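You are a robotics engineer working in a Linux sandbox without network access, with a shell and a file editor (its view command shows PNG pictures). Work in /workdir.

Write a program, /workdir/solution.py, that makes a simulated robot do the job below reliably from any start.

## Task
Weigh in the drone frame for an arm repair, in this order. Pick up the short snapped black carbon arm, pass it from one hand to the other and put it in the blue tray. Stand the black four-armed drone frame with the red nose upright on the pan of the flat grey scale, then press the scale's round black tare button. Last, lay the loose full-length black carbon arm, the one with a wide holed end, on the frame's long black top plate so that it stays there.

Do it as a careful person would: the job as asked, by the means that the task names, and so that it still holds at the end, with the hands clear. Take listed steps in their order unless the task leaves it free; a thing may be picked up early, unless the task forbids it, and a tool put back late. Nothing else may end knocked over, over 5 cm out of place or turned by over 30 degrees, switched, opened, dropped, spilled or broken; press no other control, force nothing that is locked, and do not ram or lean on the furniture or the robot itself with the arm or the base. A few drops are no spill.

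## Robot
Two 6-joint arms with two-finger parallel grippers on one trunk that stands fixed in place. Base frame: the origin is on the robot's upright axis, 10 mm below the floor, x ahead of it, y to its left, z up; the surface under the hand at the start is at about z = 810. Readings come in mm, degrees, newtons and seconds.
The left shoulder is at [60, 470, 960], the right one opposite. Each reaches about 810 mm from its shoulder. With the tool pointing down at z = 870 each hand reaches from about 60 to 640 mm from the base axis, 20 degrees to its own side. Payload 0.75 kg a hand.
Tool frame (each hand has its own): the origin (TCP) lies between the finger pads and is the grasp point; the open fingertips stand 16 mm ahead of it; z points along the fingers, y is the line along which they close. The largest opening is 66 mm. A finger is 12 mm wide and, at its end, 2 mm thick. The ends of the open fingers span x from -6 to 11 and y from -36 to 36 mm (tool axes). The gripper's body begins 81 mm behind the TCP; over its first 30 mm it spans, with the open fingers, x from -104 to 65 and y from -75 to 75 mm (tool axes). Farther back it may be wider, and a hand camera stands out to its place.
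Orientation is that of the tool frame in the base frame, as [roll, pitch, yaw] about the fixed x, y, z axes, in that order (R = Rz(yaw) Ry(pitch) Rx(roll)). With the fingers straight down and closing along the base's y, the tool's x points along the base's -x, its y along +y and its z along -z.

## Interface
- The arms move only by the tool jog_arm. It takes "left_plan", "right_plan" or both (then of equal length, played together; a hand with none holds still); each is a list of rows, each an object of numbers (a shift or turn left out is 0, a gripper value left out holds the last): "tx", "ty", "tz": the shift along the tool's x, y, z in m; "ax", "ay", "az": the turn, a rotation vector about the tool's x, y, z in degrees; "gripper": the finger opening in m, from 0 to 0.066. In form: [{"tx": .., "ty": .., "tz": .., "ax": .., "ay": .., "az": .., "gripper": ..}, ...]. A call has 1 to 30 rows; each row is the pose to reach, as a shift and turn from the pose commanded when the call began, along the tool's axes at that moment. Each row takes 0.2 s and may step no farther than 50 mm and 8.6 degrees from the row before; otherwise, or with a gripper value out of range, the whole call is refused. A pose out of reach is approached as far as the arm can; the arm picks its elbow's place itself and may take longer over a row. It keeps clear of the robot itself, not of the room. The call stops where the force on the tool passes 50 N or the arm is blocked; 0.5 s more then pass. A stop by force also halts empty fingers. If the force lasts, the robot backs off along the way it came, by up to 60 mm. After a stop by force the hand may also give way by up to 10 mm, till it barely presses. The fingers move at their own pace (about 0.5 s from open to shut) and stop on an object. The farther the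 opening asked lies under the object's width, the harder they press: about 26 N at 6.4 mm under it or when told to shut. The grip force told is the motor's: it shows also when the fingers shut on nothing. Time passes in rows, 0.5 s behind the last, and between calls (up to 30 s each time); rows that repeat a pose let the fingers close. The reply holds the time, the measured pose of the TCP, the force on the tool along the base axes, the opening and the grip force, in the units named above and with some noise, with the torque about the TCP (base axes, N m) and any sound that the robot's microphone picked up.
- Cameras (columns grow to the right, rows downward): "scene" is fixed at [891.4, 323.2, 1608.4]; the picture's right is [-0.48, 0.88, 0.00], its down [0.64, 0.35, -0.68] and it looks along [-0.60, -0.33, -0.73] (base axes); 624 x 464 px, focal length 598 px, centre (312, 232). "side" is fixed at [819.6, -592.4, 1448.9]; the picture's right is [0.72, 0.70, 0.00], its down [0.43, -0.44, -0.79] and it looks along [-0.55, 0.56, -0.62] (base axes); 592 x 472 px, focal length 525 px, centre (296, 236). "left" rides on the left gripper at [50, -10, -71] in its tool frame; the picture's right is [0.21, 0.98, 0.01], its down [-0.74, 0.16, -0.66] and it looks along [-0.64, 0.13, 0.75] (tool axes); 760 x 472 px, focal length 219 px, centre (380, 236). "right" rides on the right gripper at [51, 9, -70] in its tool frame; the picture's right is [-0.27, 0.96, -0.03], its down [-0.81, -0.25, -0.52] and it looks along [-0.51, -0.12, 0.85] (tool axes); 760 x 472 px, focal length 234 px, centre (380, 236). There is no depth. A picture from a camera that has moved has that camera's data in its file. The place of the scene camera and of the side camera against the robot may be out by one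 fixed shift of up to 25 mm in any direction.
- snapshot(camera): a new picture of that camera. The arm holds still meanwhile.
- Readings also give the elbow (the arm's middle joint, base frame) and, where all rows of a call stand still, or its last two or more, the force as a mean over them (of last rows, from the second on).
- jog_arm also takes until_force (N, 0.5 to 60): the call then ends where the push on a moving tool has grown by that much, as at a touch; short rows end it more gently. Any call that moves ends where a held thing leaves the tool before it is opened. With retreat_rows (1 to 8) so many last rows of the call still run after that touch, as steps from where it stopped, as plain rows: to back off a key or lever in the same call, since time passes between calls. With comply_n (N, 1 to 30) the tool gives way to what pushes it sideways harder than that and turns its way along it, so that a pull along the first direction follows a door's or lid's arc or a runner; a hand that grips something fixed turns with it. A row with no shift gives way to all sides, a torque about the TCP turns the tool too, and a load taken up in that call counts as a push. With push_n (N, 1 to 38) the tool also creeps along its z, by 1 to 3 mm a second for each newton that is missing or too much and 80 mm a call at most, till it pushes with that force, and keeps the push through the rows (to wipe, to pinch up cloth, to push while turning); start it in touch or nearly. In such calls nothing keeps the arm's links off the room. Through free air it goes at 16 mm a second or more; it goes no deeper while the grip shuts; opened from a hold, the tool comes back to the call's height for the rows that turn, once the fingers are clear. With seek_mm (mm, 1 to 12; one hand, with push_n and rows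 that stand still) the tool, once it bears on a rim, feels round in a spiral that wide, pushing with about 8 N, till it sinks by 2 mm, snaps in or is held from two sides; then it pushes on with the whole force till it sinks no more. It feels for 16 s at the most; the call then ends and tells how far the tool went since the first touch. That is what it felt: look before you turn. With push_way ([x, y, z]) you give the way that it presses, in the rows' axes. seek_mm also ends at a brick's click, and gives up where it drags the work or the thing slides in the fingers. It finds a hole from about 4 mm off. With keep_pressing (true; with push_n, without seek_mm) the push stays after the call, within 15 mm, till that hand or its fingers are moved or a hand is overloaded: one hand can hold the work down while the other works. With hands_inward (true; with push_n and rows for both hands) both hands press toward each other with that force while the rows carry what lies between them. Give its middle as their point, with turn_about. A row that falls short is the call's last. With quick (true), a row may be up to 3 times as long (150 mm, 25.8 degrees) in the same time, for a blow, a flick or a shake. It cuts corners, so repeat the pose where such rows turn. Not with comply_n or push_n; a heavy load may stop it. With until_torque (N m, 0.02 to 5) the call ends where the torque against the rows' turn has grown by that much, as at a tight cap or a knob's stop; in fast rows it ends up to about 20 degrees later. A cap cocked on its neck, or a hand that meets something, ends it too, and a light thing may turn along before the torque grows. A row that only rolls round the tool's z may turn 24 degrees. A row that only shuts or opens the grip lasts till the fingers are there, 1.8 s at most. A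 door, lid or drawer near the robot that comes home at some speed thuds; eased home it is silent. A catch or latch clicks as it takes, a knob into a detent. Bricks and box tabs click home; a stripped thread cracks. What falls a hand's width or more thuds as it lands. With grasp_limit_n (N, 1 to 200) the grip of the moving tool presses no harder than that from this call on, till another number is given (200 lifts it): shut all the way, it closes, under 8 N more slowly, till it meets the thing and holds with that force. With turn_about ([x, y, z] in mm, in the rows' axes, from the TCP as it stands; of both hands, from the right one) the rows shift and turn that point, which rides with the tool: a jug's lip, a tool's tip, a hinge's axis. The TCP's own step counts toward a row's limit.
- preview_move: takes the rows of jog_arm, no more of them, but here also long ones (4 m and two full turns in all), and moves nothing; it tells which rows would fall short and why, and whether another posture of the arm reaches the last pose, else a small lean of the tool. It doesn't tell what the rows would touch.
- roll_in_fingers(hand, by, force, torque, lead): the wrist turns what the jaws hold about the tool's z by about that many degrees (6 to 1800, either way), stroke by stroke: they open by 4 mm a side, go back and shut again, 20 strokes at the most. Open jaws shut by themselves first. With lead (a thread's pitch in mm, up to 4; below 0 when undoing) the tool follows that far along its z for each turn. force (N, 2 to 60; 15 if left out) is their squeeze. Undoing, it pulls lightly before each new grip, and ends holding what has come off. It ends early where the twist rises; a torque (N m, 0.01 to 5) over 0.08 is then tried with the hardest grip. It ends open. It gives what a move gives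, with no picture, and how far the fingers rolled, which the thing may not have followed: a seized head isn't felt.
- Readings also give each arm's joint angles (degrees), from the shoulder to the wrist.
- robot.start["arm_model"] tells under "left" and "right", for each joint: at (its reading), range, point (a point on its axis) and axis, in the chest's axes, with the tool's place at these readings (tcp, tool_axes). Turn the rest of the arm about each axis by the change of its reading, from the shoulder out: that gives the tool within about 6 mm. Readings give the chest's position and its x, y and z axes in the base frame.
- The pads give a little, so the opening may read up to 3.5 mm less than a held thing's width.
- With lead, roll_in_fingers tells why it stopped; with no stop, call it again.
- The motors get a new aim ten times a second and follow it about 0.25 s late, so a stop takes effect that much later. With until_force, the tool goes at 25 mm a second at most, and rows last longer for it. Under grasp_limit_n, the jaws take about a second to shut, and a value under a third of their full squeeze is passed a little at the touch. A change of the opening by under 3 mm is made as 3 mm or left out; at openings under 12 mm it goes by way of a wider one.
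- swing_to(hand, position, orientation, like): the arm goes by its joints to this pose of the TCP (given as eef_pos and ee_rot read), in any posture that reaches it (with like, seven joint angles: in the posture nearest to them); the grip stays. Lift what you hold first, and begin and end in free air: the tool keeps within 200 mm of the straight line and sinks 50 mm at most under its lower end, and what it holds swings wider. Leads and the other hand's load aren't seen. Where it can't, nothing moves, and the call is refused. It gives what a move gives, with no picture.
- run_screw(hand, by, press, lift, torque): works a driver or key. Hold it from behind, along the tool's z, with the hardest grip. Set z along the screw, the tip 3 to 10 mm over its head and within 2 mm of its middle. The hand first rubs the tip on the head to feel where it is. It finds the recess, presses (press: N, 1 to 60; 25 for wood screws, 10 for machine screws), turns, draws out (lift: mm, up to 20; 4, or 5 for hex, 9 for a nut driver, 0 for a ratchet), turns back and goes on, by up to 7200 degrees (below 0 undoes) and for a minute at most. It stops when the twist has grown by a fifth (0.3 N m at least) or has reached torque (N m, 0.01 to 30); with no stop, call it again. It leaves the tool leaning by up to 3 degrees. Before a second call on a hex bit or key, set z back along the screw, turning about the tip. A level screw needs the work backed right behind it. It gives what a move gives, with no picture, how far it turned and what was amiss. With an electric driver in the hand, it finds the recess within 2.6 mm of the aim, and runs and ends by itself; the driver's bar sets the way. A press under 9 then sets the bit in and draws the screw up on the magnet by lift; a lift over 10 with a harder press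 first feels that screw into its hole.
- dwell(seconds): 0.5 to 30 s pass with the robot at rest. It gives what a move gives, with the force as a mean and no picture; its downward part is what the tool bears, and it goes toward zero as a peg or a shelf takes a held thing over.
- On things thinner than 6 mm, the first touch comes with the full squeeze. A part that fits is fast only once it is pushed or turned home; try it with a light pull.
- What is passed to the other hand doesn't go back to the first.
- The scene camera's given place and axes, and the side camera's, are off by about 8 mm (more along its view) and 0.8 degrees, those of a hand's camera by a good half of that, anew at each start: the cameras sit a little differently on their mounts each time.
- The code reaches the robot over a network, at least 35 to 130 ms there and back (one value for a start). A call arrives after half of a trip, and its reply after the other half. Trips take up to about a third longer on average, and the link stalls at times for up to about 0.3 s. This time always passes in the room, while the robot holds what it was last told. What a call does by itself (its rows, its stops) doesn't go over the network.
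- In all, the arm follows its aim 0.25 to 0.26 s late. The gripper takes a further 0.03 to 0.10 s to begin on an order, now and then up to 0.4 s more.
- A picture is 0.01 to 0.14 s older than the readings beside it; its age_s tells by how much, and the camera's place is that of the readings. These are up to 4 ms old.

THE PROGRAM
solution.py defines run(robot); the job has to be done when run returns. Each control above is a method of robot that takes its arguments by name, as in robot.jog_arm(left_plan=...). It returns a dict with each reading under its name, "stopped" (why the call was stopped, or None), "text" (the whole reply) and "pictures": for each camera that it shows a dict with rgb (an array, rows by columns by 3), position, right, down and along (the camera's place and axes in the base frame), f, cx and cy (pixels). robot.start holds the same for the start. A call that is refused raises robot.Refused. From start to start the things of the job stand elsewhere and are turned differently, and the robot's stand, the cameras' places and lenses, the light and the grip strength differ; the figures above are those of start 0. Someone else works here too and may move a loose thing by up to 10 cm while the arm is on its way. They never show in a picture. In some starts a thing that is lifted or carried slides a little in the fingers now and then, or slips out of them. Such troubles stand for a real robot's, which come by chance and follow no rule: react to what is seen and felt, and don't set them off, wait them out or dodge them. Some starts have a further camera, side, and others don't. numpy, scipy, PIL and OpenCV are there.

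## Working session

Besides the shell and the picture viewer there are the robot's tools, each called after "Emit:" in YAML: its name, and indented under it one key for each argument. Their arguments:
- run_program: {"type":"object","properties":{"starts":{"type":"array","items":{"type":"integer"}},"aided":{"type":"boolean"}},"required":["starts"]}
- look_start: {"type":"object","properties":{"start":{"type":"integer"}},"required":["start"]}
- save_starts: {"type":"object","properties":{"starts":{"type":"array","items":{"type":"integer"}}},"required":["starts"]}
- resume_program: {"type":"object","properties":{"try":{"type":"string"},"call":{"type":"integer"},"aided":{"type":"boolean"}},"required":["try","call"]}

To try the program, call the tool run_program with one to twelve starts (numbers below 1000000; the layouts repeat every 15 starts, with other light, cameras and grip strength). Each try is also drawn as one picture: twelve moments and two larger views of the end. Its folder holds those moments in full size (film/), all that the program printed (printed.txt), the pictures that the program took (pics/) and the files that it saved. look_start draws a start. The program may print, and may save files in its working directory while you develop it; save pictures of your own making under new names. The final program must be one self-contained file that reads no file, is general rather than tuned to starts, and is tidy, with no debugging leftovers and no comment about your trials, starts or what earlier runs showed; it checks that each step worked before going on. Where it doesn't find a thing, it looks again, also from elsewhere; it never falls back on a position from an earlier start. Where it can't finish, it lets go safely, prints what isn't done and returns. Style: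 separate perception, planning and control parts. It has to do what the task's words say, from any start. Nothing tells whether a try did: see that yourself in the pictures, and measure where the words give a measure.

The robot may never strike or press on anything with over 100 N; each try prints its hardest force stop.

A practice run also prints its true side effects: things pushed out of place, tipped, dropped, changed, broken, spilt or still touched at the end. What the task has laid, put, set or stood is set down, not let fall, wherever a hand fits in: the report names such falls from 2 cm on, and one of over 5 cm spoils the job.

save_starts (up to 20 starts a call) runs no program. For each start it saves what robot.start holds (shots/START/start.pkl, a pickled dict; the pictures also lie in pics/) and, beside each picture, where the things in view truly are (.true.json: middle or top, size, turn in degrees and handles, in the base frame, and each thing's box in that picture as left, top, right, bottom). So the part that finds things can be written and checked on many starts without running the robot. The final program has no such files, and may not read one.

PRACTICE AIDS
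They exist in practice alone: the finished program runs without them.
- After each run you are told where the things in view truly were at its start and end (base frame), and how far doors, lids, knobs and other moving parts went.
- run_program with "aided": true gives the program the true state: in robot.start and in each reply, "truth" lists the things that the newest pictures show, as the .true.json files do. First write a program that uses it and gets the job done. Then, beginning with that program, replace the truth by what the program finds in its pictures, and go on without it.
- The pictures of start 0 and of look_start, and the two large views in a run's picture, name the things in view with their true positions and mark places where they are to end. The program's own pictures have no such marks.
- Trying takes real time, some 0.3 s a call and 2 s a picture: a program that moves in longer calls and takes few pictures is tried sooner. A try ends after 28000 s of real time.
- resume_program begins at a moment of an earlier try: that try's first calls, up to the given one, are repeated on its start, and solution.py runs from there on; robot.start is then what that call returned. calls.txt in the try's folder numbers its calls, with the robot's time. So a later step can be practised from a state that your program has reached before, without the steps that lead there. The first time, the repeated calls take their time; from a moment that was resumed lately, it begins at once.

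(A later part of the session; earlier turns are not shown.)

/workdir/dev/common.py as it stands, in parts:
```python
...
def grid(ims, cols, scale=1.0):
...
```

Emit:
run_program:
  starts: [2010,2011,2012,2013,2014,2015,2016,2017,2018,2019,2020,2021]

```text
start 2010: the program ran to its end; ended at 219 s after 132 calls; force stops 0; side effects: none; picture: runs/015_start2010/film.png
truly, at the start (base frame, mm): snapped carbon arm middle [350.0, -341.0, 812.0], turned -14.0 degrees; parts tray top [435.0, 277.0, 812.0], turned 164.0 degrees; drone frame middle [657.0, -129.0, 827.0], turned -94.0 degrees; bench scale pan top [440.0, -76.0, 828.0], turned -103.0 degrees; bench scale tare button middle [326.0, -107.0, 829.0], slid to -0.0 (shut 0.0, open 2.0); spare carbon arm middle [417.0, -196.0, 812.0], turned -4.0 degrees; carbon top plate middle [645.0, -128.0, 841.0], turned -94.0 degrees; bench scale middle [422.0, -72.0, 819.0], turned -103.0 degrees; parts tray middle [435.0, 277.0, 821.0], turned 164.0 degrees; battery checker middle [487.0, -383.0, 823.0], turned -150.0 degrees; drone battery socket middle [588.0, -128.0, 839.0], turned -94.0 degrees; rear right drone arm middle [618.0, -183.0, 816.0], turned -132.0 degrees; rear left drone arm middle [625.0, -70.0, 816.0], turned 124.0 degrees; crosswise carbon strip end middle [653.0, 194.0, 810.0], turned to 0.0 degrees (shut -100.0, open 100.0); middle plate with press nuts middle [666.0, -129.0, 821.0], turned -94.0 degrees; crosswise carbon strip middle [643.0, 268.0, 810.0], turned -82.0 degrees
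truly, at the end (base frame, mm): snapped carbon arm middle [438.0, 275.0, 816.0], turned -167.0 degrees; parts tray top [435.0, 277.0, 812.0], turned 164.0 degrees; drone frame middle [437.0, -80.0, 845.0], turned -102.0 degrees; bench scale pan top [440.0, -76.0, 828.0], turned -103.0 degrees; bench scale tare button middle [326.0, -107.0, 829.0], slid to -0.0 (shut 0.0, open 2.0); spare carbon arm middle [423.0, -82.0, 863.0], turned 78.0 degrees; carbon top plate middle [425.0, -77.0, 859.0], turned -102.0 degrees; parts tray middle [435.0, 277.0, 821.0], turned 164.0 degrees; battery checker middle [487.0, -383.0, 823.0], turned -150.0 degrees; rear right drone arm middle [390.0, -128.0, 834.0], turned -140.0 degrees; front right drone arm middle [477.0, -147.0, 834.0], turned -64.0 degrees; drone battery socket middle [369.0, -69.0, 857.0], turned -102.0 degrees; middle plate with press nuts middle [446.0, -82.0, 839.0], turned -102.0 degrees; carbon nose plate middle [490.0, -92.0, 866.0], turned -102.0 degrees; bench scale middle [422.0, -72.0, 819.0], turned -103.0 degrees; red camera guards middle [496.0, -93.0, 847.0], turned -102.0 degrees
truly, parts that move: bench scale tare button slides from 0 (shut) to 2 (open) mm: -0 at the start, -0 to 2 on the way, -0 at the end; crosswise carbon strip end turns from -100 (shut) to 100 (open) degrees: 0 at the start, 0 to 0 on the way, 0 at the end; woven carbon strip end turns from -100 (shut) to 100 (open) degrees: -0 at the start, -0 to -0 on the way, -0 at the end; lengthwise carbon strip end turns from -100 (shut) to 100 (open) degrees: -0 at the start, -0 to -0 on the way, -0 at the end; flight camera turns from 5 (shut) to 50 (open) degrees: 35 at the start, 35 to 35 on the way, 35 at the end
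Trouble: the right hand shut to 0 mm and so missed the snapped arm.
The job is done.

start 2011: the program ran to its end; ended at 192 s after 110 calls; force stops 0; side effects: none; picture: runs/015_start2011/film.png
truly, at the start (base frame, mm): snapped carbon arm middle [463.0, -353.0, 792.0], turned 90.0 degrees; parts tray top [350.0, 311.0, 792.0], turned 87.0 degrees; drone frame middle [639.0, -67.0, 807.0], turned -83.0 degrees; bench scale pan top [413.0, -49.0, 808.0], turned -87.0 degrees; bench scale tare button middle [312.0, -109.0, 809.0], slid to -0.0 (shut 0.0, open 2.0); spare carbon arm middle [351.0, -289.0, 792.0], turned -79.0 degrees; carbon top plate middle [626.0, -68.0, 821.0], turned -83.0 degrees; bench scale middle [395.0, -50.0, 799.0], turned -87.0 degrees; battery checker middle [608.0, -381.0, 803.0], turned -91.0 degrees; drone battery socket middle [571.0, -79.0, 819.0], turned -83.0 degrees; rear right drone arm middle [610.0, -128.0, 796.0], turned -121.0 degrees; parts tray middle [350.0, 311.0, 801.0], turned 87.0 degrees; main plug of the large battery middle [649.0, -483.0, 794.0], turned 71.0 degrees; main plug of the small battery middle [717.0, -349.0, 794.0], turned 79.0 degrees; large flight battery middle [694.0, -472.0, 808.0], turned -91.0 degrees; large battery black lead middle [662.0, -522.0, 804.0]
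truly, at the end (base frame, mm): snapped carbon arm middle [344.0, 311.0, 796.0], turned -92.0 degrees; parts tray top [349.0, 311.0, 792.0], turned 87.0 degrees; drone frame middle [412.0, -50.0, 825.0], turned -87.0 degrees; bench scale pan top [413.0, -49.0, 808.0], turned -87.0 degrees; bench scale tare button middle [312.0, -109.0, 809.0], slid to -0.0 (shut 0.0, open 2.0); spare carbon arm middle [402.0, -43.0, 843.0], turned -87.0 degrees; carbon top plate middle [400.0, -51.0, 839.0], turned -87.0 degrees; parts tray middle [349.0, 311.0, 801.0], turned 87.0 degrees; rear right drone arm middle [379.0, -109.0, 814.0], turned -125.0 degrees; crosswise carbon strip middle [548.0, 333.0, 790.0], turned -69.0 degrees; drone battery socket middle [344.0, -58.0, 837.0], turned -87.0 degrees; front right drone arm middle [468.0, -104.0, 814.0], turned -49.0 degrees; crosswise carbon strip end middle [575.0, 263.0, 790.0], turned to 0.0 degrees (shut -100.0, open 100.0); battery checker middle [608.0, -381.0, 803.0], turned -91.0 degrees; middle plate with press nuts middle [421.0, -50.0, 819.0], turned -87.0 degrees; bench scale middle [395.0, -50.0, 799.0], turned -87.0 degrees
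truly, parts that move: bench scale tare button slides from 0 (shut) to 2 (open) mm: -0 at the start, -0 to 2 on the way, -0 at the end; crosswise carbon strip end turns from -100 (shut) to 100 (open) degrees: 0 at the start, 0 to 0 on the way, 0 at the end; woven carbon strip end turns from -100 (shut) to 100 (open) degrees: -0 at the start, -0 to -0 on the way, -0 at the end; lengthwise carbon strip end turns from -100 (shut) to 100 (open) degrees: -0 at the start, -0 to -0 on the way, -0 at the end; flight camera turns from 5 (shut) to 50 (open) degrees: 35 at the start, 35 to 35 on the way, 35 at the end
The job is done.

start 2012: the program ran to its end; ended at 193 s after 112 calls; force stops 0; side effects: none; picture: runs/015_start2012/film.png
truly, at the start (base frame, mm): snapped carbon arm middle [486.0, -221.0, 805.0], turned -71.0 degrees; parts tray top [298.0, 339.0, 805.0], turned -62.0 degrees; drone frame middle [645.0, 50.0, 820.0], turned -81.0 degrees; bench scale pan top [416.0, 54.0, 820.0], turned -82.0 degrees; bench scale tare button middle [321.0, -15.0, 821.0], slid to -0.0 (shut 0.0, open 2.0); spare carbon arm middle [445.0, -93.0, 805.0], turned 156.0 degrees; carbon top plate middle [633.0, 48.0, 834.0], turned -81.0 degrees; bench scale middle [398.0, 51.0, 811.0], turned -82.0 degrees; parts tray middle [298.0, 339.0, 813.0], turned -62.0 degrees; drone battery socket middle [578.0, 35.0, 831.0], turned -81.0 degrees; rear right drone arm middle [619.0, -12.0, 809.0], turned -119.0 degrees; battery checker middle [622.0, -262.0, 815.0], turned -120.0 degrees; crosswise carbon strip end middle [515.0, 368.0, 803.0], turned to 0.0 degrees (shut -100.0, open 100.0); rear left drone arm middle [601.0, 100.0, 809.0], turned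 137.0 degrees; middle plate with press nuts middle [654.0, 51.0, 813.0], turned -81.0 degrees
truly, at the end (base frame, mm): snapped carbon arm middle [296.0, 343.0, 809.0], turned 118.0 degrees; parts tray top [298.0, 339.0, 805.0], turned -62.0 degrees; drone frame middle [415.0, 57.0, 838.0], turned -83.0 degrees; bench scale pan top [416.0, 54.0, 820.0], turned -82.0 degrees; bench scale tare button middle [321.0, -15.0, 821.0], slid to -0.0 (shut 0.0, open 2.0); spare carbon arm middle [402.0, 54.0, 855.0], turned -83.0 degrees; carbon top plate middle [403.0, 56.0, 852.0], turned -83.0 degrees; parts tray middle [298.0, 339.0, 813.0], turned -62.0 degrees; crosswise carbon strip end middle [515.0, 368.0, 803.0], turned to 0.0 degrees (shut -100.0, open 100.0); rear left drone arm middle [372.0, 109.0, 827.0], turned 135.0 degrees; crosswise carbon strip middle [539.0, 439.0, 803.0], turned -108.0 degrees; front left drone arm middle [461.0, 120.0, 827.0], turned 59.0 degrees; drone battery socket middle [348.0, 45.0, 849.0], turned -83.0 degrees; plate screw middle [356.0, 36.0, 851.0], turned -83.0 degrees; middle plate with press nuts middle [424.0, 58.0, 831.0], turned -83.0 degrees; woven carbon strip end middle [616.0, 364.0, 803.0], turned to -0.0 degrees (shut -100.0, open 100.0)
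truly, parts that move: bench scale tare button slides from 0 (shut) to 2 (open) mm: -0 at the start, -0 to 2 on the way, -0 at the end; crosswise carbon strip end turns from -100 (shut) to 100 (open) degrees: 0 at the start, 0 to 0 on the way, 0 at the end; woven carbon strip end turns from -100 (shut) to 100 (open) degrees: -0 at the start, -0 to -0 on the way, -0 at the end; flight camera turns from 5 (shut) to 50 (open) degrees: 35 at the start, 35 to 35 on the way, 35 at the end
The job is done.

start 2013: the program ran to its end; ended at 210 s after 118 calls; force stops 0; side effects: none; picture: runs/015_start2013/film.png
truly, at the start (base frame, mm): snapped carbon arm middle [384.0, -183.0, 797.0], turned 146.0 degrees; parts tray top [449.0, 319.0, 797.0], turned 167.0 degrees; drone frame middle [646.0, 88.0, 812.0], turned -84.0 degrees; bench scale pan top [418.0, 90.0, 813.0], turned -89.0 degrees; bench scale tare button middle [315.0, 33.0, 814.0], slid to -0.0 (shut 0.0, open 2.0); spare carbon arm middle [340.0, -74.0, 797.0], turned -150.0 degrees; carbon top plate middle [633.0, 86.0, 826.0], turned -84.0 degrees; bench scale middle [400.0, 89.0, 804.0], turned -89.0 degrees; parts tray middle [449.0, 319.0, 806.0], turned 167.0 degrees; drone battery socket middle [578.0, 76.0, 824.0], turned -84.0 degrees; rear left drone arm middle [604.0, 140.0, 801.0], turned 134.0 degrees; crosswise carbon strip end middle [534.0, 425.0, 795.0], turned to 0.0 degrees (shut -100.0, open 100.0); middle plate with press nuts middle [654.0, 89.0, 806.0], turned -84.0 degrees; rear right drone arm middle [616.0, 27.0, 801.0], turned -122.0 degrees; front left drone arm middle [692.0, 150.0, 801.0], turned 58.0 degrees; carbon nose plate middle [700.0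, 93.0, 833.0], turned -84.0 degrees
truly, at the end (base frame, mm): snapped carbon arm middle [451.0, 320.0, 801.0], turned 17.0 degrees; parts tray top [449.0, 319.0, 797.0], turned 167.0 degrees; drone frame middle [418.0, 92.0, 830.0], turned -89.0 degrees; bench scale pan top [418.0, 90.0, 813.0], turned -89.0 degrees; bench scale tare button middle [315.0, 33.0, 814.0], slid to -0.0 (shut 0.0, open 2.0); spare carbon arm middle [403.0, 89.0, 848.0], turned -104.0 degrees; carbon top plate middle [406.0, 92.0, 844.0], turned -89.0 degrees; parts tray middle [449.0, 319.0, 806.0], turned 167.0 degrees; rear left drone arm middle [381.0, 149.0, 819.0], turned 129.0 degrees; crosswise carbon strip end middle [534.0, 425.0, 795.0], turned to 0.0 degrees (shut -100.0, open 100.0); drone battery socket middle [350.0, 87.0, 842.0], turned -89.0 degrees; front left drone arm middle [470.0, 151.0, 819.0], turned 53.0 degrees; plate screw middle [357.0, 77.0, 843.0], turned -89.0 degrees; plate screw middle [455.0, 107.0, 843.0], turned -89.0 degrees; plate screw middle [469.0, 107.0, 848.0], turned -89.0 degrees; middle plate with press nuts middle [427.0, 93.0, 824.0], turned -89.0 degrees
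truly, parts that move: bench scale tare button slides from 0 (shut) to 2 (open) mm: -0 at the start, -0 to 2 on the way, -0 at the end; crosswise carbon strip end turns from -100 (shut) to 100 (open) degrees: 0 at the start, 0 to 0 on the way, 0 at the end; woven carbon strip end turns from -100 (shut) to 100 (open) degrees: -0 at the start, -0 to -0 on the way, -0 at the end; flight camera turns from 5 (shut) to 50 (open) degrees: 35 at the start, 35 to 35 on the way, 35 at the end
The job is done.

start 2014: the program ran to its end; ended at 185 s after 123 calls; force stops 0; side effects: none; picture: runs/015_start2014/film.png
truly, at the start (base frame, mm): snapped carbon arm middle [384.0, -343.0, 798.0], turned -164.0 degrees; parts tray top [470.0, 282.0, 798.0], turned -132.0 degrees; drone frame middle [662.0, -87.0, 813.0], turned -92.0 degrees; bench scale pan top [437.0, -49.0, 814.0], turned -106.0 degrees; bench scale tare button middle [322.0, -74.0, 815.0], slid to -0.0 (shut 0.0, open 2.0); spare carbon arm middle [351.0, -198.0, 798.0], turned -142.0 degrees; carbon top plate middle [650.0, -86.0, 827.0], turned -92.0 degrees; bench scale middle [420.0, -44.0, 805.0], turned -106.0 degrees; parts tray middle [470.0, 282.0, 807.0], turned -132.0 degrees; battery checker middle [506.0, -348.0, 809.0], turned -43.0 degrees; crosswise carbon strip end middle [614.0, 239.0, 796.0], turned to 0.0 degrees (shut -100.0, open 100.0); drone battery socket middle [594.0, -88.0, 825.0], turned -92.0 degrees; rear left drone arm middle [629.0, -28.0, 802.0], turned 126.0 degrees; rear right drone arm middle [624.0, -142.0, 802.0], turned -130.0 degrees; crosswise carbon strip middle [653.0, 303.0, 796.0], turned -121.0 degrees; woven carbon strip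 end middle [693.0, 239.0, 796.0], turned to -0.0 degrees (shut -100.0, open 100.0)
truly, at the end (base frame, mm): snapped carbon arm middle [468.0, 284.0, 802.0], turned -134.0 degrees; parts tray top [470.0, 282.0, 798.0], turned -132.0 degrees; drone frame middle [434.0, -54.0, 831.0], turned -106.0 degrees; bench scale pan top [437.0, -49.0, 814.0], turned -106.0 degrees; bench scale tare button middle [322.0, -74.0, 815.0], slid to -0.0 (shut 0.0, open 2.0); spare carbon arm middle [424.0, -45.0, 849.0], turned -106.0 degrees; carbon top plate middle [422.0, -50.0, 845.0], turned -106.0 degrees; parts tray middle [470.0, 282.0, 807.0], turned -132.0 degrees; battery checker middle [506.0, -348.0, 809.0], turned -43.0 degrees; rear right drone arm middle [384.0, -99.0, 820.0], turned -144.0 degrees; front right drone arm middle [470.0, -123.0, 820.0], turned -68.0 degrees; drone battery socket middle [367.0, -39.0, 843.0], turned -106.0 degrees; carbon nose plate middle [486.0, -68.0, 852.0], turned -106.0 degrees; middle plate with press nuts middle [443.0, -56.0, 825.0], turned -106.0 degrees; red camera guards middle [492.0, -70.0, 833.0], turned -106.0 degrees; flight camera middle [498.0, -72.0, 837.0], turned to 35.0 degrees (shut 5.0, open 50.0)
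truly, parts that move: bench scale tare button slides from 0 (shut) to 2 (open) mm: -0 at the start, -0 to 1.9 on the way, -0 at the end; crosswise carbon strip end turns from -100 (shut) to 100 (open) degrees: 0 at the start, 0 to 0 on the way, 0 at the end; woven carbon strip end turns from -100 (shut) to 100 (open) degrees: -0 at the start, -0 to -0 on the way, -0 at the end; lengthwise carbon strip end turns from -100 (shut) to 100 (open) degrees: -0 at the start, -0 to -0 on the way, -0 at the end; flight camera turns from 5 (shut) to 50 (open) degrees: 35 at the start, 35 to 35 on the way, 35 at the end
The job is done.

start 2015: the program ran to its end; ended at 188 s after 112 calls; force stops 0; side effects: none; picture: runs/015_start2015/film.png
truly, at the start (base frame, mm): snapped carbon arm middle [508.0, -183.0, 803.0], turned 125.0 degrees; parts tray top [391.0, 303.0, 803.0], turned 0.0 degrees; drone frame middle [646.0, 134.0, 818.0], turned -80.0 degrees; bench scale pan top [423.0, 134.0, 819.0], turned -83.0 degrees; bench scale tare button middle [326.0, 68.0, 820.0], slid to -0.0 (shut 0.0, open 2.0); spare carbon arm middle [303.0, -38.0, 803.0], turned 116.0 degrees; carbon top plate middle [634.0, 132.0, 832.0], turned -80.0 degrees; bench scale middle [405.0, 132.0, 810.0], turned -83.0 degrees; parts tray middle [391.0, 303.0, 812.0], turned 0.0 degrees; drone battery socket middle [579.0, 118.0, 830.0], turned -80.0 degrees; battery checker middle [647.0, -136.0, 814.0], turned -86.0 degrees; rear right drone arm middle [621.0, 72.0, 807.0], turned -118.0 degrees; rear left drone arm middle [601.0, 184.0, 807.0], turned 138.0 degrees; main plug of the large battery middle [679.0, -281.0, 805.0], turned 74.0 degrees; middle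 plate with press nuts middle [655.0, 136.0, 812.0], turned -80.0 degrees
truly, at the end (base frame, mm): snapped carbon arm middle [390.0, 307.0, 807.0], turned 0.0 degrees; parts tray top [390.0, 304.0, 803.0], turned 0.0 degrees; drone frame middle [425.0, 133.0, 836.0], turned -84.0 degrees; bench scale pan top [423.0, 134.0, 819.0], turned -83.0 degrees; bench scale tare button middle [327.0, 67.0, 820.0], slid to -0.0 (shut 0.0, open 2.0); spare carbon arm middle [411.0, 128.0, 854.0], turned 96.0 degrees; carbon top plate middle [413.0, 132.0, 851.0], turned -84.0 degrees; parts tray middle [390.0, 304.0, 812.0], turned 0.0 degrees; rear left drone arm middle [383.0, 186.0, 825.0], turned 134.0 degrees; drone battery socket middle [357.0, 121.0, 848.0], turned -84.0 degrees; front left drone arm middle [471.0, 196.0, 825.0], turned 58.0 degrees; plate screw middle [461.0, 151.0, 849.0], turned -84.0 degrees; crosswise carbon strip end middle [532.0, 442.0, 801.0], turned to 0.0 degrees (shut -100.0, open 100.0); plate screw middle [475.0, 152.0, 854.0], turned -84.0 degrees; middle plate with press nuts middle [434.0, 134.0, 830.0], turned -83.0 degrees; bench scale middle [406.0, 132.0, 810.0], turned -83.0 degrees
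truly, parts that move: bench scale tare button slides from 0 (shut) to 2 (open) mm: -0 at the start, -0 to 1.5 on the way, -0 at the end; crosswise carbon strip end turns from -100 (shut) to 100 (open) degrees: 0 at the start, 0 to 0 on the way, 0 at the end; woven carbon strip end turns from -100 (shut) to 100 (open) degrees: -0 at the start, -0 to -0 on the way, -0 at the end; lengthwise carbon strip end turns from -100 (shut) to 100 (open) degrees: -0 at the start, -0 to -0 on the way, -0 at the end; flight camera turns from 5 (shut) to 50 (open) degrees: 35 at the start, 35 to 35 on the way, 35 at the end
The job is done.

start 2016: the program ran to its end; ended at 205 s after 117 calls; force stops 0; side effects: none; picture: runs/015_start2016/film.png
truly, at the start (base frame, mm): snapped carbon arm middle [444.0, -294.0, 811.0], turned 156.0 degrees; parts tray top [458.0, 184.0, 812.0], turned -160.0 degrees; drone frame middle [658.0, -100.0, 826.0], turned -83.0 degrees; bench scale pan top [430.0, -86.0, 827.0], turned -90.0 degrees; bench scale tare button middle [326.0, -140.0, 828.0], slid to -0.0 (shut 0.0, open 2.0); spare carbon arm middle [365.0, -237.0, 811.0], turned 164.0 degrees; carbon top plate middle [645.0, -101.0, 840.0], turned -83.0 degrees; bench scale middle [412.0, -86.0, 818.0], turned -90.0 degrees; parts tray middle [458.0, 184.0, 820.0], turned -160.0 degrees; drone battery socket middle [590.0, -112.0, 837.0], turned -83.0 degrees; rear left drone arm middle [615.0, -47.0, 815.0], turned 135.0 degrees; crosswise carbon strip end middle [574.0, 220.0, 809.0], turned to -0.1 degrees (shut -100.0, open 100.0); woven carbon strip end middle [620.0, 222.0, 809.0], turned to -0.0 degrees (shut -100.0, open 100.0); rear right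 drone arm middle [629.0, -160.0, 815.0], turned -121.0 degrees; middle plate with press nuts middle [666.0, -99.0, 820.0], turned -83.0 degrees; crosswise carbon strip middle [585.0, 294.0, 809.0], turned -98.0 degrees
truly, at the end (base frame, mm): snapped carbon arm middle [463.0, 183.0, 816.0], turned 20.0 degrees; parts tray top [458.0, 184.0, 812.0], turned -160.0 degrees; drone frame middle [429.0, -85.0, 844.0], turned -90.0 degrees; bench scale pan top [430.0, -86.0, 827.0], turned -90.0 degrees; bench scale tare button middle [326.0, -140.0, 828.0], slid to -0.0 (shut 0.0, open 2.0); spare carbon arm middle [416.0, -82.0, 862.0], turned -90.0 degrees; carbon top plate middle [417.0, -85.0, 858.0], turned -90.0 degrees; rear right drone arm middle [393.0, -141.0, 833.0], turned -128.0 degrees; parts tray middle [458.0, 184.0, 820.0], turned -160.0 degrees; drone battery socket middle [360.0, -88.0, 855.0], turned -90.0 degrees; front right drone arm middle [482.0, -142.0, 833.0], turned -52.0 degrees; crosswise carbon strip middle [585.0, 294.0, 809.0], turned -98.0 degrees; bench scale middle [412.0, -86.0, 818.0], turned -90.0 degrees; middle plate with press nuts middle [438.0, -85.0, 838.0], turned -90.0 degrees; plate screw middle [493.0, -98.0, 868.0], turned -90.0 degrees; carbon nose plate middle [483.0, -85.0, 865.0], turned -90.0 degrees
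truly, parts that move: bench scale tare button slides from 0 (shut) to 2 (open) mm: -0 at the start, -0 to 2 on the way, -0 at the end; crosswise carbon strip end turns from -100 (shut) to 100 (open) degrees: -0.1 at the start, -0.1 to -0.1 on the way, -0.1 at the end; woven carbon strip end turns from -100 (shut) to 100 (open) degrees: -0 at the start, -0 to -0 on the way, -0 at the end; flight camera turns from 5 (shut) to 50 (open) degrees: 35 at the start, 35 to 35 on the way, 35 at the end
The job is done.

start 2017: the program ran to its end; ended at 178 s after 110 calls; force stops 0; side effects: none; picture: runs/015_start2017/film.png
truly, at the start (base frame, mm): snapped carbon arm middle [334.0, -367.0, 811.0], turned -177.0 degrees; parts tray top [394.0, 184.0, 811.0], turned -49.0 degrees; drone frame middle [636.0, -91.0, 826.0], turned -85.0 degrees; bench scale pan top [404.0, -64.0, 827.0], turned -93.0 degrees; bench scale tare button middle [297.0, -113.0, 828.0], slid to -0.0 (shut 0.0, open 2.0); spare carbon arm middle [456.0, -351.0, 811.0], turned -67.0 degrees; carbon top plate middle [624.0, -92.0, 840.0], turned -85.0 degrees; bench scale middle [386.0, -63.0, 818.0], turned -93.0 degrees; parts tray middle [394.0, 184.0, 820.0], turned -49.0 degrees; drone battery socket middle [568.0, -101.0, 837.0], turned -85.0 degrees; rear right drone arm middle [605.0, -151.0, 815.0], turned -123.0 degrees; battery checker middle [586.0, -410.0, 822.0], turned -56.0 degrees; crosswise carbon strip end middle [520.0, 232.0, 809.0], turned to 0.0 degrees (shut -100.0, open 100.0); rear left drone arm middle [595.0, -37.0, 815.0], turned 133.0 degrees; middle plate with press nuts middle [645.0, -90.0, 820.0], turned -85.0 degrees; carbon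 nose plate middle [690.0, -86.0, 847.0], turned -85.0 degrees
truly, at the end (base frame, mm): snapped carbon arm middle [390.0, 183.0, 815.0], turned 100.0 degrees; parts tray top [395.0, 183.0, 811.0], turned -49.0 degrees; drone frame middle [403.0, -67.0, 844.0], turned -92.0 degrees; bench scale pan top [404.0, -64.0, 827.0], turned -93.0 degrees; bench scale tare button middle [297.0, -113.0, 828.0], slid to -0.0 (shut 0.0, open 2.0); spare carbon arm middle [390.0, -61.0, 862.0], turned -92.0 degrees; carbon top plate middle [390.0, -67.0, 858.0], turned -92.0 degrees; parts tray middle [395.0, 183.0, 820.0], turned -49.0 degrees; rear right drone arm middle [365.0, -123.0, 833.0], turned -130.0 degrees; crosswise carbon strip end middle [520.0, 232.0, 809.0], turned to 0.0 degrees (shut -100.0, open 100.0); crosswise carbon strip middle [559.0, 296.0, 809.0], turned -122.0 degrees; front right drone arm middle [454.0, -126.0, 833.0], turned -54.0 degrees; battery checker middle [586.0, -410.0, 822.0], turned -56.0 degrees; drone battery socket middle [334.0, -69.0, 855.0], turned -92.0 degrees; middle plate with press nuts middle [412.0, -68.0, 838.0], turned -92.0 degrees; carbon nose plate middle [457.0, -69.0, 865.0], turned -92.0 degrees
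truly, parts that move: bench scale tare button slides from 0 (shut) to 2 (open) mm: -0 at the start, -0 to 0.8 on the way, -0 at the end; crosswise carbon strip end turns from -100 (shut) to 100 (open) degrees: 0 at the start, 0 to 0 on the way, 0 at the end; woven carbon strip end turns from -100 (shut) to 100 (open) degrees: -0 at the start, -0 to -0 on the way, -0 at the end; flight camera turns from 5 (shut) to 50 (open) degrees: 35 at the start, 35 to 35 on the way, 35 at the end
The job is done.

start 2018: the program ran to its end; ended at 187 s after 118 calls; force stops 0; side effects: none; picture: runs/015_start2018/film.png
truly, at the start (base frame, mm): snapped carbon arm middle [299.0, -217.0, 802.0], turned -74.0 degrees; parts tray top [435.0, 219.0, 802.0], turned -6.0 degrees; drone frame middle [603.0, -22.0, 817.0], turned -88.0 degrees; bench scale pan top [383.0, 10.0, 817.0], turned -83.0 degrees; bench scale tare button middle [286.0, -57.0, 818.0], slid to -0.0 (shut 0.0, open 2.0); spare carbon arm middle [374.0, -340.0, 802.0], turned -76.0 degrees; carbon top plate middle [591.0, -22.0, 831.0], turned -88.0 degrees; bench scale middle [365.0, 8.0, 808.0], turned -83.0 degrees; parts tray middle [435.0, 219.0, 810.0], turned -6.0 degrees; battery checker middle [462.0, -259.0, 812.0], turned -97.0 degrees; drone battery socket middle [535.0, -28.0, 828.0], turned -88.0 degrees; crosswise carbon strip end middle [489.0, 317.0, 800.0], turned to 0.0 degrees (shut -100.0, open 100.0); rear left drone arm middle [565.0, 34.0, 806.0], turned 130.0 degrees; rear right drone arm middle [569.0, -80.0, 806.0], turned -126.0 degrees; middle plate with press nuts middle [612.0, -21.0, 810.0], turned -88.0 degrees; crosswise carbon strip middle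 [545.0, 367.0, 800.0], turned -138.0 degrees
truly, at the end (base frame, mm): snapped carbon arm middle [436.0, 221.0, 806.0], turned -4.0 degrees; parts tray top [434.0, 220.0, 802.0], turned -6.0 degrees; drone frame middle [384.0, 12.0, 835.0], turned -83.0 degrees; bench scale pan top [383.0, 10.0, 817.0], turned -83.0 degrees; bench scale tare button middle [286.0, -57.0, 818.0], slid to -0.0 (shut 0.0, open 2.0); spare carbon arm middle [373.0, 11.0, 852.0], turned -83.0 degrees; carbon top plate middle [372.0, 10.0, 849.0], turned -83.0 degrees; parts tray middle [434.0, 220.0, 810.0], turned -6.0 degrees; battery checker middle [462.0, -259.0, 812.0], turned -97.0 degrees; crosswise carbon strip end middle [489.0, 317.0, 800.0], turned to 0.0 degrees (shut -100.0, open 100.0); crosswise carbon strip middle [545.0, 367.0, 800.0], turned -138.0 degrees; rear left drone arm middle [341.0, 64.0, 824.0], turned 135.0 degrees; main plug of the large battery middle [580.0, -437.0, 803.0], turned 67.0 degrees; front left drone arm middle [430.0, 75.0, 824.0], turned 59.0 degrees; large battery black lead middle [589.0, -477.0, 813.0]; large battery red lead middle [597.0, -476.0, 812.0]
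truly, parts that move: bench scale tare button slides from 0 (shut) to 2 (open) mm: -0 at the start, -0 to 1.9 on the way, -0 at the end; crosswise carbon strip end turns from -100 (shut) to 100 (open) degrees: 0 at the start, 0 to 0 on the way, 0 at the end; woven carbon strip end turns from -100 (shut) to 100 (open) degrees: -0 at the start, -0 to -0 on the way, -0 at the end; lengthwise carbon strip end turns from -100 (shut) to 100 (open) degrees: -0 at the start, -0 to -0 on the way, -0 at the end; flight camera turns from 5 (shut) to 50 (open) degrees: 35 at the start, 35 to 35 on the way, 35 at the end
The job is done.

start 2019: the program ran to its end; ended at 174 s after 110 calls; force stops 0; side effects: none; picture: runs/015_start2019/film.png
truly, at the start (base frame, mm): snapped carbon arm middle [402.0, -283.0, 805.0], turned 30.0 degrees; parts tray top [332.0, 363.0, 806.0], turned -142.0 degrees; drone frame middle [590.0, 24.0, 820.0], turned -85.0 degrees; bench scale pan top [366.0, 42.0, 821.0], turned -97.0 degrees; bench scale tare button middle [256.0, 1.0, 822.0], slid to -0.0 (shut 0.0, open 2.0); spare carbon arm middle [274.0, -223.0, 805.0], turned -79.0 degrees; carbon top plate middle [578.0, 23.0, 834.0], turned -85.0 degrees; bench scale middle [348.0, 45.0, 812.0], turned -97.0 degrees; drone battery socket middle [522.0, 14.0, 832.0], turned -85.0 degrees; rear right drone arm middle [559.0, -35.0, 809.0], turned -123.0 degrees; battery checker middle [545.0, -303.0, 816.0], turned -50.0 degrees; parts tray middle [332.0, 363.0, 814.0], turned -142.0 degrees; rear left drone arm middle [550.0, 78.0, 809.0], turned 133.0 degrees; middle plate with press nuts middle [599.0, 25.0, 814.0], turned -85.0 degrees; front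 right drone arm middle [648.0, -28.0, 809.0], turned -47.0 degrees; carbon nose plate middle [645.0, 29.0, 841.0], turned -85.0 degrees
truly, at the end (base frame, mm): snapped carbon arm middle [329.0, 363.0, 810.0], turned -143.0 degrees; parts tray top [332.0, 363.0, 806.0], turned -142.0 degrees; drone frame middle [366.0, 45.0, 838.0], turned -97.0 degrees; bench scale pan top [366.0, 42.0, 821.0], turned -97.0 degrees; bench scale tare button middle [256.0, 1.0, 822.0], slid to -0.0 (shut 0.0, open 2.0); spare carbon arm middle [354.0, 48.0, 856.0], turned -97.0 degrees; carbon top plate middle [354.0, 47.0, 852.0], turned -97.0 degrees; parts tray middle [332.0, 363.0, 814.0], turned -142.0 degrees; crosswise carbon strip end middle [458.0, 384.0, 803.0], turned to -0.0 degrees (shut -100.0, open 100.0); woven carbon strip end middle [522.0, 399.0, 803.0], turned to -0.0 degrees (shut -100.0, open 100.0); crosswise carbon strip middle [515.0, 433.0, 803.0], turned -140.0 degrees; battery checker middle [545.0, -303.0, 816.0], turned -50.0 degrees; rear left drone arm middle [338.0, 107.0, 827.0], turned 121.0 degrees; main plug of the large battery middle [586.0, -392.0, 807.0], turned 69.0 degrees; front left drone arm middle [426.0, 95.0, 827.0], turned 45.0 degrees; woven carbon strip middle [585.0, 439.0, 803.0], turned -148.0 degrees
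truly, parts that move: bench scale tare button slides from 0 (shut) to 2 (open) mm: -0 at the start, -0 to 2 on the way, -0 at the end; crosswise carbon strip end turns from -100 (shut) to 100 (open) degrees: -0 at the start, -0 to -0 on the way, -0 at the end; woven carbon strip end turns from -100 (shut) to 100 (open) degrees: -0 at the start, -0 to -0 on the way, -0 at the end; lengthwise carbon strip end turns from -100 (shut) to 100 (open) degrees: -0 at the start, -0 to -0 on the way, -0 at the end; flight camera turns from 5 (shut) to 50 (open) degrees: 35 at the start, 35 to 35 on the way, 35 at the end
The job is done.

start 2020: the program ran to its end; ended at 196 s after 116 calls; force stops 0; side effects: none; picture: runs/015_start2020/film.png
truly, at the start (base frame, mm): snapped carbon arm middle [334.0, -119.0, 807.0], turned -72.0 degrees; parts tray top [373.0, 441.0, 807.0], turned 139.0 degrees; drone frame middle [637.0, 96.0, 821.0], turned -81.0 degrees; bench scale pan top [414.0, 105.0, 822.0], turned -68.0 degrees; bench scale tare button middle [338.0, 15.0, 823.0], slid to -0.0 (shut 0.0, open 2.0); spare carbon arm middle [487.0, -180.0, 807.0], turned 29.0 degrees; carbon top plate middle [625.0, 94.0, 836.0], turned -81.0 degrees; bench scale middle [397.0, 98.0, 813.0], turned -68.0 degrees; drone battery socket middle [570.0, 82.0, 833.0], turned -81.0 degrees; battery checker middle [630.0, -189.0, 817.0], turned -119.0 degrees; rear right drone arm middle [610.0, 34.0, 810.0], turned -119.0 degrees; parts tray middle [373.0, 441.0, 816.0], turned 139.0 degrees; rear left drone arm middle [593.0, 147.0, 810.0], turned 137.0 degrees; crosswise carbon strip end middle [494.0, 426.0, 805.0], turned to -0.0 degrees (shut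 -100.0, open 100.0); middle plate with press nuts middle [646.0, 98.0, 815.0], turned -81.0 degrees; main plug of the large battery middle [660.0, -319.0, 808.0], turned 73.0 degrees
truly, at the end (base frame, mm): snapped carbon arm middle [372.0, 439.0, 811.0], turned -40.0 degrees; parts tray top [372.0, 440.0, 807.0], turned 140.0 degrees; drone frame middle [413.0, 111.0, 839.0], turned -68.0 degrees; bench scale pan top [414.0, 105.0, 822.0], turned -68.0 degrees; bench scale tare button middle [338.0, 14.0, 823.0], slid to -0.0 (shut 0.0, open 2.0); spare carbon arm middle [401.0, 100.0, 857.0], turned 67.0 degrees; carbon top plate middle [402.0, 106.0, 854.0], turned -68.0 degrees; parts tray middle [372.0, 440.0, 816.0], turned 140.0 degrees; rear left drone arm middle [358.0, 150.0, 828.0], turned 150.0 degrees; crosswise carbon strip end middle [494.0, 426.0, 805.0], turned to -0.0 degrees (shut -100.0, open 100.0); front left drone arm middle [441.0, 184.0, 828.0], turned 74.0 degrees; carbon nose plate middle [464.0, 131.0, 860.0], turned -68.0 degrees; middle plate with press nuts middle [421.0, 114.0, 833.0], turned -68.0 degrees; red camera guards middle [469.0, 134.0, 841.0], turned -68.0 degrees; flight camera middle [475.0, 136.0, 845.0], turned to 35.0 degrees (shut 5.0, open 50.0); drone battery socket middle [351.0, 81.0, 851.0], turned -68.0 degrees
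truly, parts that move: bench scale tare button slides from 0 (shut) to 2 (open) mm: -0 at the start, -0 to 1.6 on the way, -0 at the end; crosswise carbon strip end turns from -100 (shut) to 100 (open) degrees: -0 at the start, -0 to -0 on the way, -0 at the end; woven carbon strip end turns from -100 (shut) to 100 (open) degrees: -0 at the start, -0 to -0 on the way, -0 at the end; lengthwise carbon strip end turns from -100 (shut) to 100 (open) degrees: -0 at the start, -0 to -0 on the way, -0 at the end; flight camera turns from 5 (shut) to 50 (open) degrees: 35 at the start, 35 to 35 on the way, 35 at the end
The job is done.

start 2021: the program ran to its end; ended at 187 s after 116 calls; force stops 0; side effects: none; picture: runs/015_start2021/film.png
truly, at the start (base frame, mm): snapped carbon arm middle [448.0, -289.0, 804.0], turned -61.0 degrees; parts tray top [396.0, 327.0, 804.0], turned 9.0 degrees; drone frame middle [610.0, -10.0, 819.0], turned -86.0 degrees; bench scale pan top [382.0, 20.0, 819.0], turned -82.0 degrees; bench scale tare button middle [287.0, -48.0, 820.0], slid to -0.0 (shut 0.0, open 2.0); spare carbon arm middle [300.0, -146.0, 804.0], turned 138.0 degrees; carbon top plate middle [598.0, -11.0, 833.0], turned -86.0 degrees; bench scale middle [364.0, 18.0, 810.0], turned -82.0 degrees; battery checker middle [531.0, -315.0, 814.0], turned -89.0 degrees; drone battery socket middle [542.0, -19.0, 830.0], turned -86.0 degrees; rear right drone arm middle [578.0, -69.0, 808.0], turned -124.0 degrees; middle plate with press nuts middle [619.0, -10.0, 812.0], turned -86.0 degrees; parts tray middle [396.0, 327.0, 813.0], turned 9.0 degrees; rear left drone arm middle [571.0, 44.0, 808.0], turned 132.0 degrees; main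 plug of the small battery middle [672.0, -296.0, 805.0], turned 75.0 degrees; front right drone arm middle [667.0, -64.0, 808.0], turned -48.0 degrees
truly, at the end (base frame, mm): snapped carbon arm middle [396.0, 325.0, 808.0], turned 9.0 degrees; parts tray top [396.0, 327.0, 804.0], turned 9.0 degrees; drone frame middle [381.0, 21.0, 837.0], turned -82.0 degrees; bench scale pan top [382.0, 20.0, 819.0], turned -82.0 degrees; bench scale tare button middle [287.0, -48.0, 820.0], slid to -0.0 (shut 0.0, open 2.0); spare carbon arm middle [369.0, 15.0, 854.0], turned 98.0 degrees; carbon top plate middle [369.0, 19.0, 851.0], turned -82.0 degrees; parts tray middle [396.0, 327.0, 813.0], turned 9.0 degrees; crosswise carbon strip end middle [524.0, 316.0, 802.0], turned to -0.1 degrees (shut -100.0, open 100.0); battery checker middle [531.0, -315.0, 814.0], turned -89.0 degrees; crosswise carbon strip middle [560.0, 382.0, 802.0], turned -119.0 degrees; rear left drone arm middle [337.0, 72.0, 826.0], turned 136.0 degrees; front left drone arm middle [425.0, 85.0, 826.0], turned 60.0 degrees; main plug of the large battery middle [596.0, -426.0, 805.0], turned 68.0 degrees; large battery black lead middle [606.0, -466.0, 815.0]; rear right drone arm middle [353.0, -41.0, 826.0], turned -120.0 degrees
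truly, parts that move: bench scale tare button slides from 0 (shut) to 2 (open) mm: -0 at the start, -0 to 2 on the way, -0 at the end; crosswise carbon strip end turns from -100 (shut) to 100 (open) degrees: -0.1 at the start, -0.1 to -0.1 on the way, -0.1 at the end; woven carbon strip end turns from -100 (shut) to 100 (open) degrees: -0 at the start, -0 to -0 on the way, -0 at the end; flight camera turns from 5 (shut) to 50 (open) degrees: 35 at the start, 35 to 35 on the way, 35 at the end
The job is done.
```

View /workdir/runs/015_start2010/film.png

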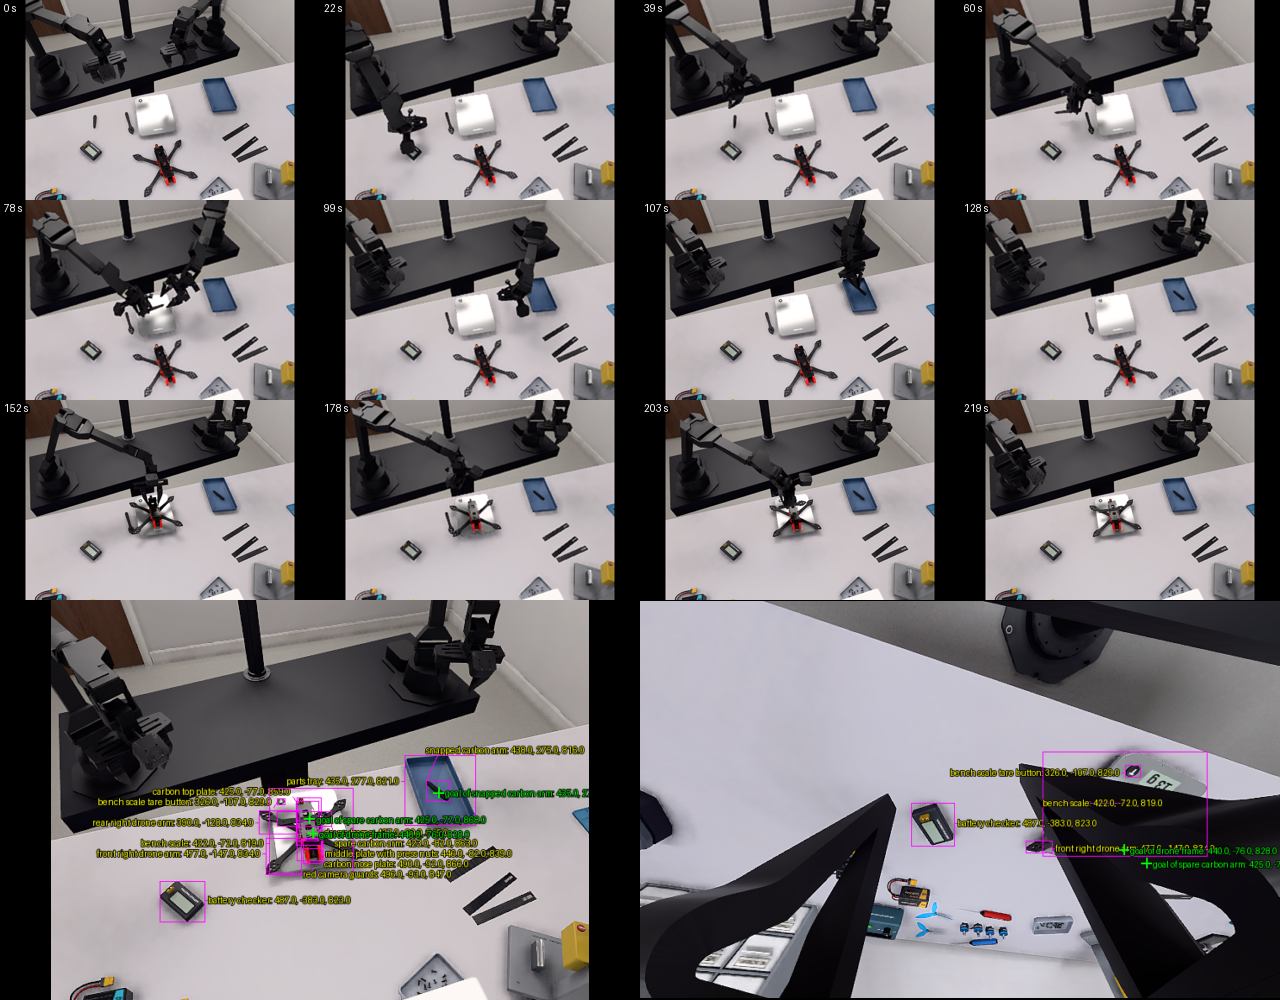

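```bash
cd /workdir/runs/015_start2010; ls . film; ls pics | grep png | head -30; head -40 calls.txt | cut -c1-220; cat /workdir/dev/mont.py
```

```text
.:
calls.txt
film
film.png
pics
printed.txt
solution.py

film:
00_0s.png
01_22s.png
02_39s.png
03_60s.png
04_78s.png
05_99s.png
06_107s.png
07_128s.png
08_152s.png
09_178s.png
10_203s.png
11_219s.png
000_left.png
000_right.png
000_scene.png
000_side.png
007_right.png
009_right.png
026_right.png
029_right.png
037_right.png
043_right.png
047_left.png
050_right.png
051_left.png
066_scene.png
067_side.png
068_left.png
081_left.png
087_right.png
090_right.png
099_right.png
102_scene.png
103_side.png
104_right.png
114_right.png
118_right.png
120_right.png
127_right.png
130_right.png
132_right.png
140_right.png
1 9.9 s swing_to
2 13.5 s jog_arm
3 14.3 s swing_to
4 16.6 s jog_arm
5 16.6 s snapshot
6 18.9 s jog_arm
7 18.9 s snapshot
8 20.6 s jog_arm
9 22.0 s jog_arm
10 23.2 s jog_arm
11 24.5 s jog_arm
12 25.7 s jog_arm
13 28.5 s jog_arm
14 30.4 s jog_arm
15 32.3 s jog_arm
16 33.7 s jog_arm
17 34.5 s swing_to
18 39.3 s jog_arm
19 42.6 s jog_arm
20 42.7 s snapshot
21 45.1 s jog_arm
22 45.1 s snapshot
23 46.9 s jog_arm
24 48.0 s jog_arm
25 49.1 s jog_arm
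26 50.8 s jog_arm
27 53.5 s jog_arm
28 55.2 s jog_arm
29 55.2 s snapshot
30 60.5 s jog_arm
31 65.2 s jog_arm
32 68.0 s jog_arm
33 68.0 s snapshot
34 73.2 s jog_arm
35 75.4 s jog_arm
36 75.4 s snapshot
37 78.3 s jog_arm
38 78.3 s snapshot
39 78.8 s snapshot
40 80.5 s jog_arm
import sys,glob,cv2
from common import grid
d=glob.glob(f'/workdir/runs/{sys.argv[1]}')[0]
fs=[f for n in sys.argv[2:] for f in sorted(glob.glob(f'{d}/ov_{int(n):03d}_*.jpg'))]
cv2.imwrite('/workdir/view/a.png',grid([cv2.imread(f) for f in fs],min(3,len(fs)) if len(fs)!=4 else 2,0.75 if len(fs)>4 else 1))
```

```bash
cd /workdir/dev; python3 - <<'E'
import cv2
from common import grid
d='/workdir/runs/015_start2010/'
fs=[d+'pics/'+n for n in ('007_right.png','009_right.png','026_right.png','029_right.png','037_right.png')]+[d+'film/01_22s.png']
cv2.imwrite('/workdir/view/a.png',grid([cv2.resize(cv2.imread(f),(760,472)) for f in fs],2,0.9))
E
ls /workdir/runs/015_start2010/pics | head -20; cat /workdir/runs/015_start2010/pics/009_right.json; cat shadow.py; cat replay.py | head -60
```

```text
000_left.json
000_left.png
000_right.json
000_right.png
000_scene.json
000_scene.png
000_side.json
000_side.png
007_right.json
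007_right.png
009_right.json
009_right.png
026_right.json
026_right.png
029_right.json
029_right.png
037_right.json
037_right.png
043_right.json
043_right.png
{"position": [392.8, -332.3, 950.7], "right": [0.3558, 0.9105, -0.2108], "down": [0.9346, -0.3465, 0.0811], "along": [0.0008, -0.2258, -0.9742], "f": 224.1, "cx": 380.0, "cy": 236.0, "age_s": 0.111}"""Feeds a recorded run's readings and pictures to the CURRENT perception. usage: shadow.py mode run..."""
import sys,io,contextlib; from replay import *
def events(run):
    f=f'/tmp/ev_{run}.pkl'
    if not os.path.exists(f):
        patch='''
EV=[]
def rec(cls,n,conv):
    f=getattr(cls,n)
    def g(s,*a): EV.append((n,conv(*a))); r=f(s,*a); n=='note_picture' and setattr(r,'k',len(EV)-1); return r
    setattr(cls,n,g)
for n in ('__init__','note_readings','note_picture','note_grasp','note_release'): rec(World,n,lambda *a:a)
rec(Eyes,'study',lambda p,w:([q.k for q in p],list(w))); rec(Eyes,'search',lambda p,w:([q.k for q in p],w))
'''
        with contextlib.redirect_stdout(io.StringIO()): ev=replay(run,9999,patch)['EV']
        pickle.dump(ev,open(f,'wb'))
    return pickle.load(open(f,'rb'))
exec(''.join(open(f).read() for f in sorted(glob.glob('/workdir/dev/'+os.environ.get('PARTS','parts')+'/[0-6]*.py'))))
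np.set_printoptions(precision=1,suppress=True,linewidth=200)
NOSIDE=os.environ.get('NOSIDE')
for run in sys.argv[1:]:
    pics={}; line=''; tr={}; calls=0
    for k,(n,a) in enumerate(events(run)):
        if n=='__init__':
            class r: start=a[0]
            if NOSIDE: del r.start['pictures']['side']
            w=World(a[0]); e=Eyes(r,w)
        elif n=='note_picture':
            calls+=k>5
            if not (NOSIDE and a[0]=='side'): pics[k]=w.note_picture(*a)
        elif n in ('study','search'):
            old=dict(w.places); seen=getattr(e,n)([pics[i] for i in a[0] if i in pics],a[1])
            if n=='study':
                line+=''.join(f' {calls}:{m[:2]}*' for m in old if old[m] is not w.places[m])
                line+=''.join(f' {calls}:{m[:2]}?' for m in a[1] if m not in seen and len(a[1])<5 and not (m==SPARE and len(a[1])==2 and w.holder(m)))
        else:
            if n=='note_readings': calls+=1; tr.update({t['name']:t for t in a[0].get('truth',[]) if 'centre' in t})
            if n=='note_grasp' and w.holder(a[0]):
                T=w.frame(SNAPPED); z=w.point(SNAPPED,SHAPES[SNAPPED].corners)[:,2]-w.bench; t=tr.get('snapped carbon arm')
                line+=f' [{w.estimate[w.places[SNAPPED].correction][[0,2,4]]}'+(f" dz {np.array([z.min(),z.max()])-t['foot_top_z']+tr['bench scale']['foot_top_z'][0]}" if t else '')+']'
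            getattr(w,n)(*a)
    print(run[9:],line,w.estimate[SNAPPED],w.unconfirmed or '',flush=True)
"""replay(run, upto): feeds the recorded replies to that run's own program; returns its namespace stopped at a call."""
import pickle,glob,cv2,os,sys,json,numpy as np
class Stop(BaseException): pass
def replay(run,upto,patch=''):
    d=f'/workdir/runs/{run}'; start,reps=pickle.load(open(d+'/replies.pkl','rb'))
    for c,p in start['pictures'].items(): p['rgb']=cv2.imread(f'{d}/pics/000_{c}.png')[...,::-1].copy()
    files=[f for f in sorted(glob.glob(d+'/pics/*.png')) if '/000_' not in f]
    class R:
        class Refused(Exception): pass
        n=0
        def __getattr__(s,name):
            def call(**k):
                if R.n>=upto: raise Stop
                kind,rep=reps[R.n]; R.n+=1; assert kind==name,(R.n,kind,name)
                if isinstance(rep,str): raise R.Refused(rep)
                for c,p in rep['pictures'].items(): p['rgb']=cv2.imread(files.pop(0))[...,::-1].copy()
                return rep
            return call
    r=R(); r.start=start
    src=open(d+'/solution.py').read().split('# ---------------- development only')[0]
    ns={}; exec(compile(src+patch,d+'/solution.py','exec'),ns)
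    J,E=ns['Job'],ns['Eyes']; ji,tk=J.__init__,E.take
    def init(s,r): ns['job']=s; ji(s,r)
    def take(s,c):
        ns['pic']=tk(s,c)
        if R.n>=upto: raise Stop
        return ns['pic']
    J.__init__,E.take=init,take
    try: ns['run'](r)
    except Stop: pass
    return ns
```

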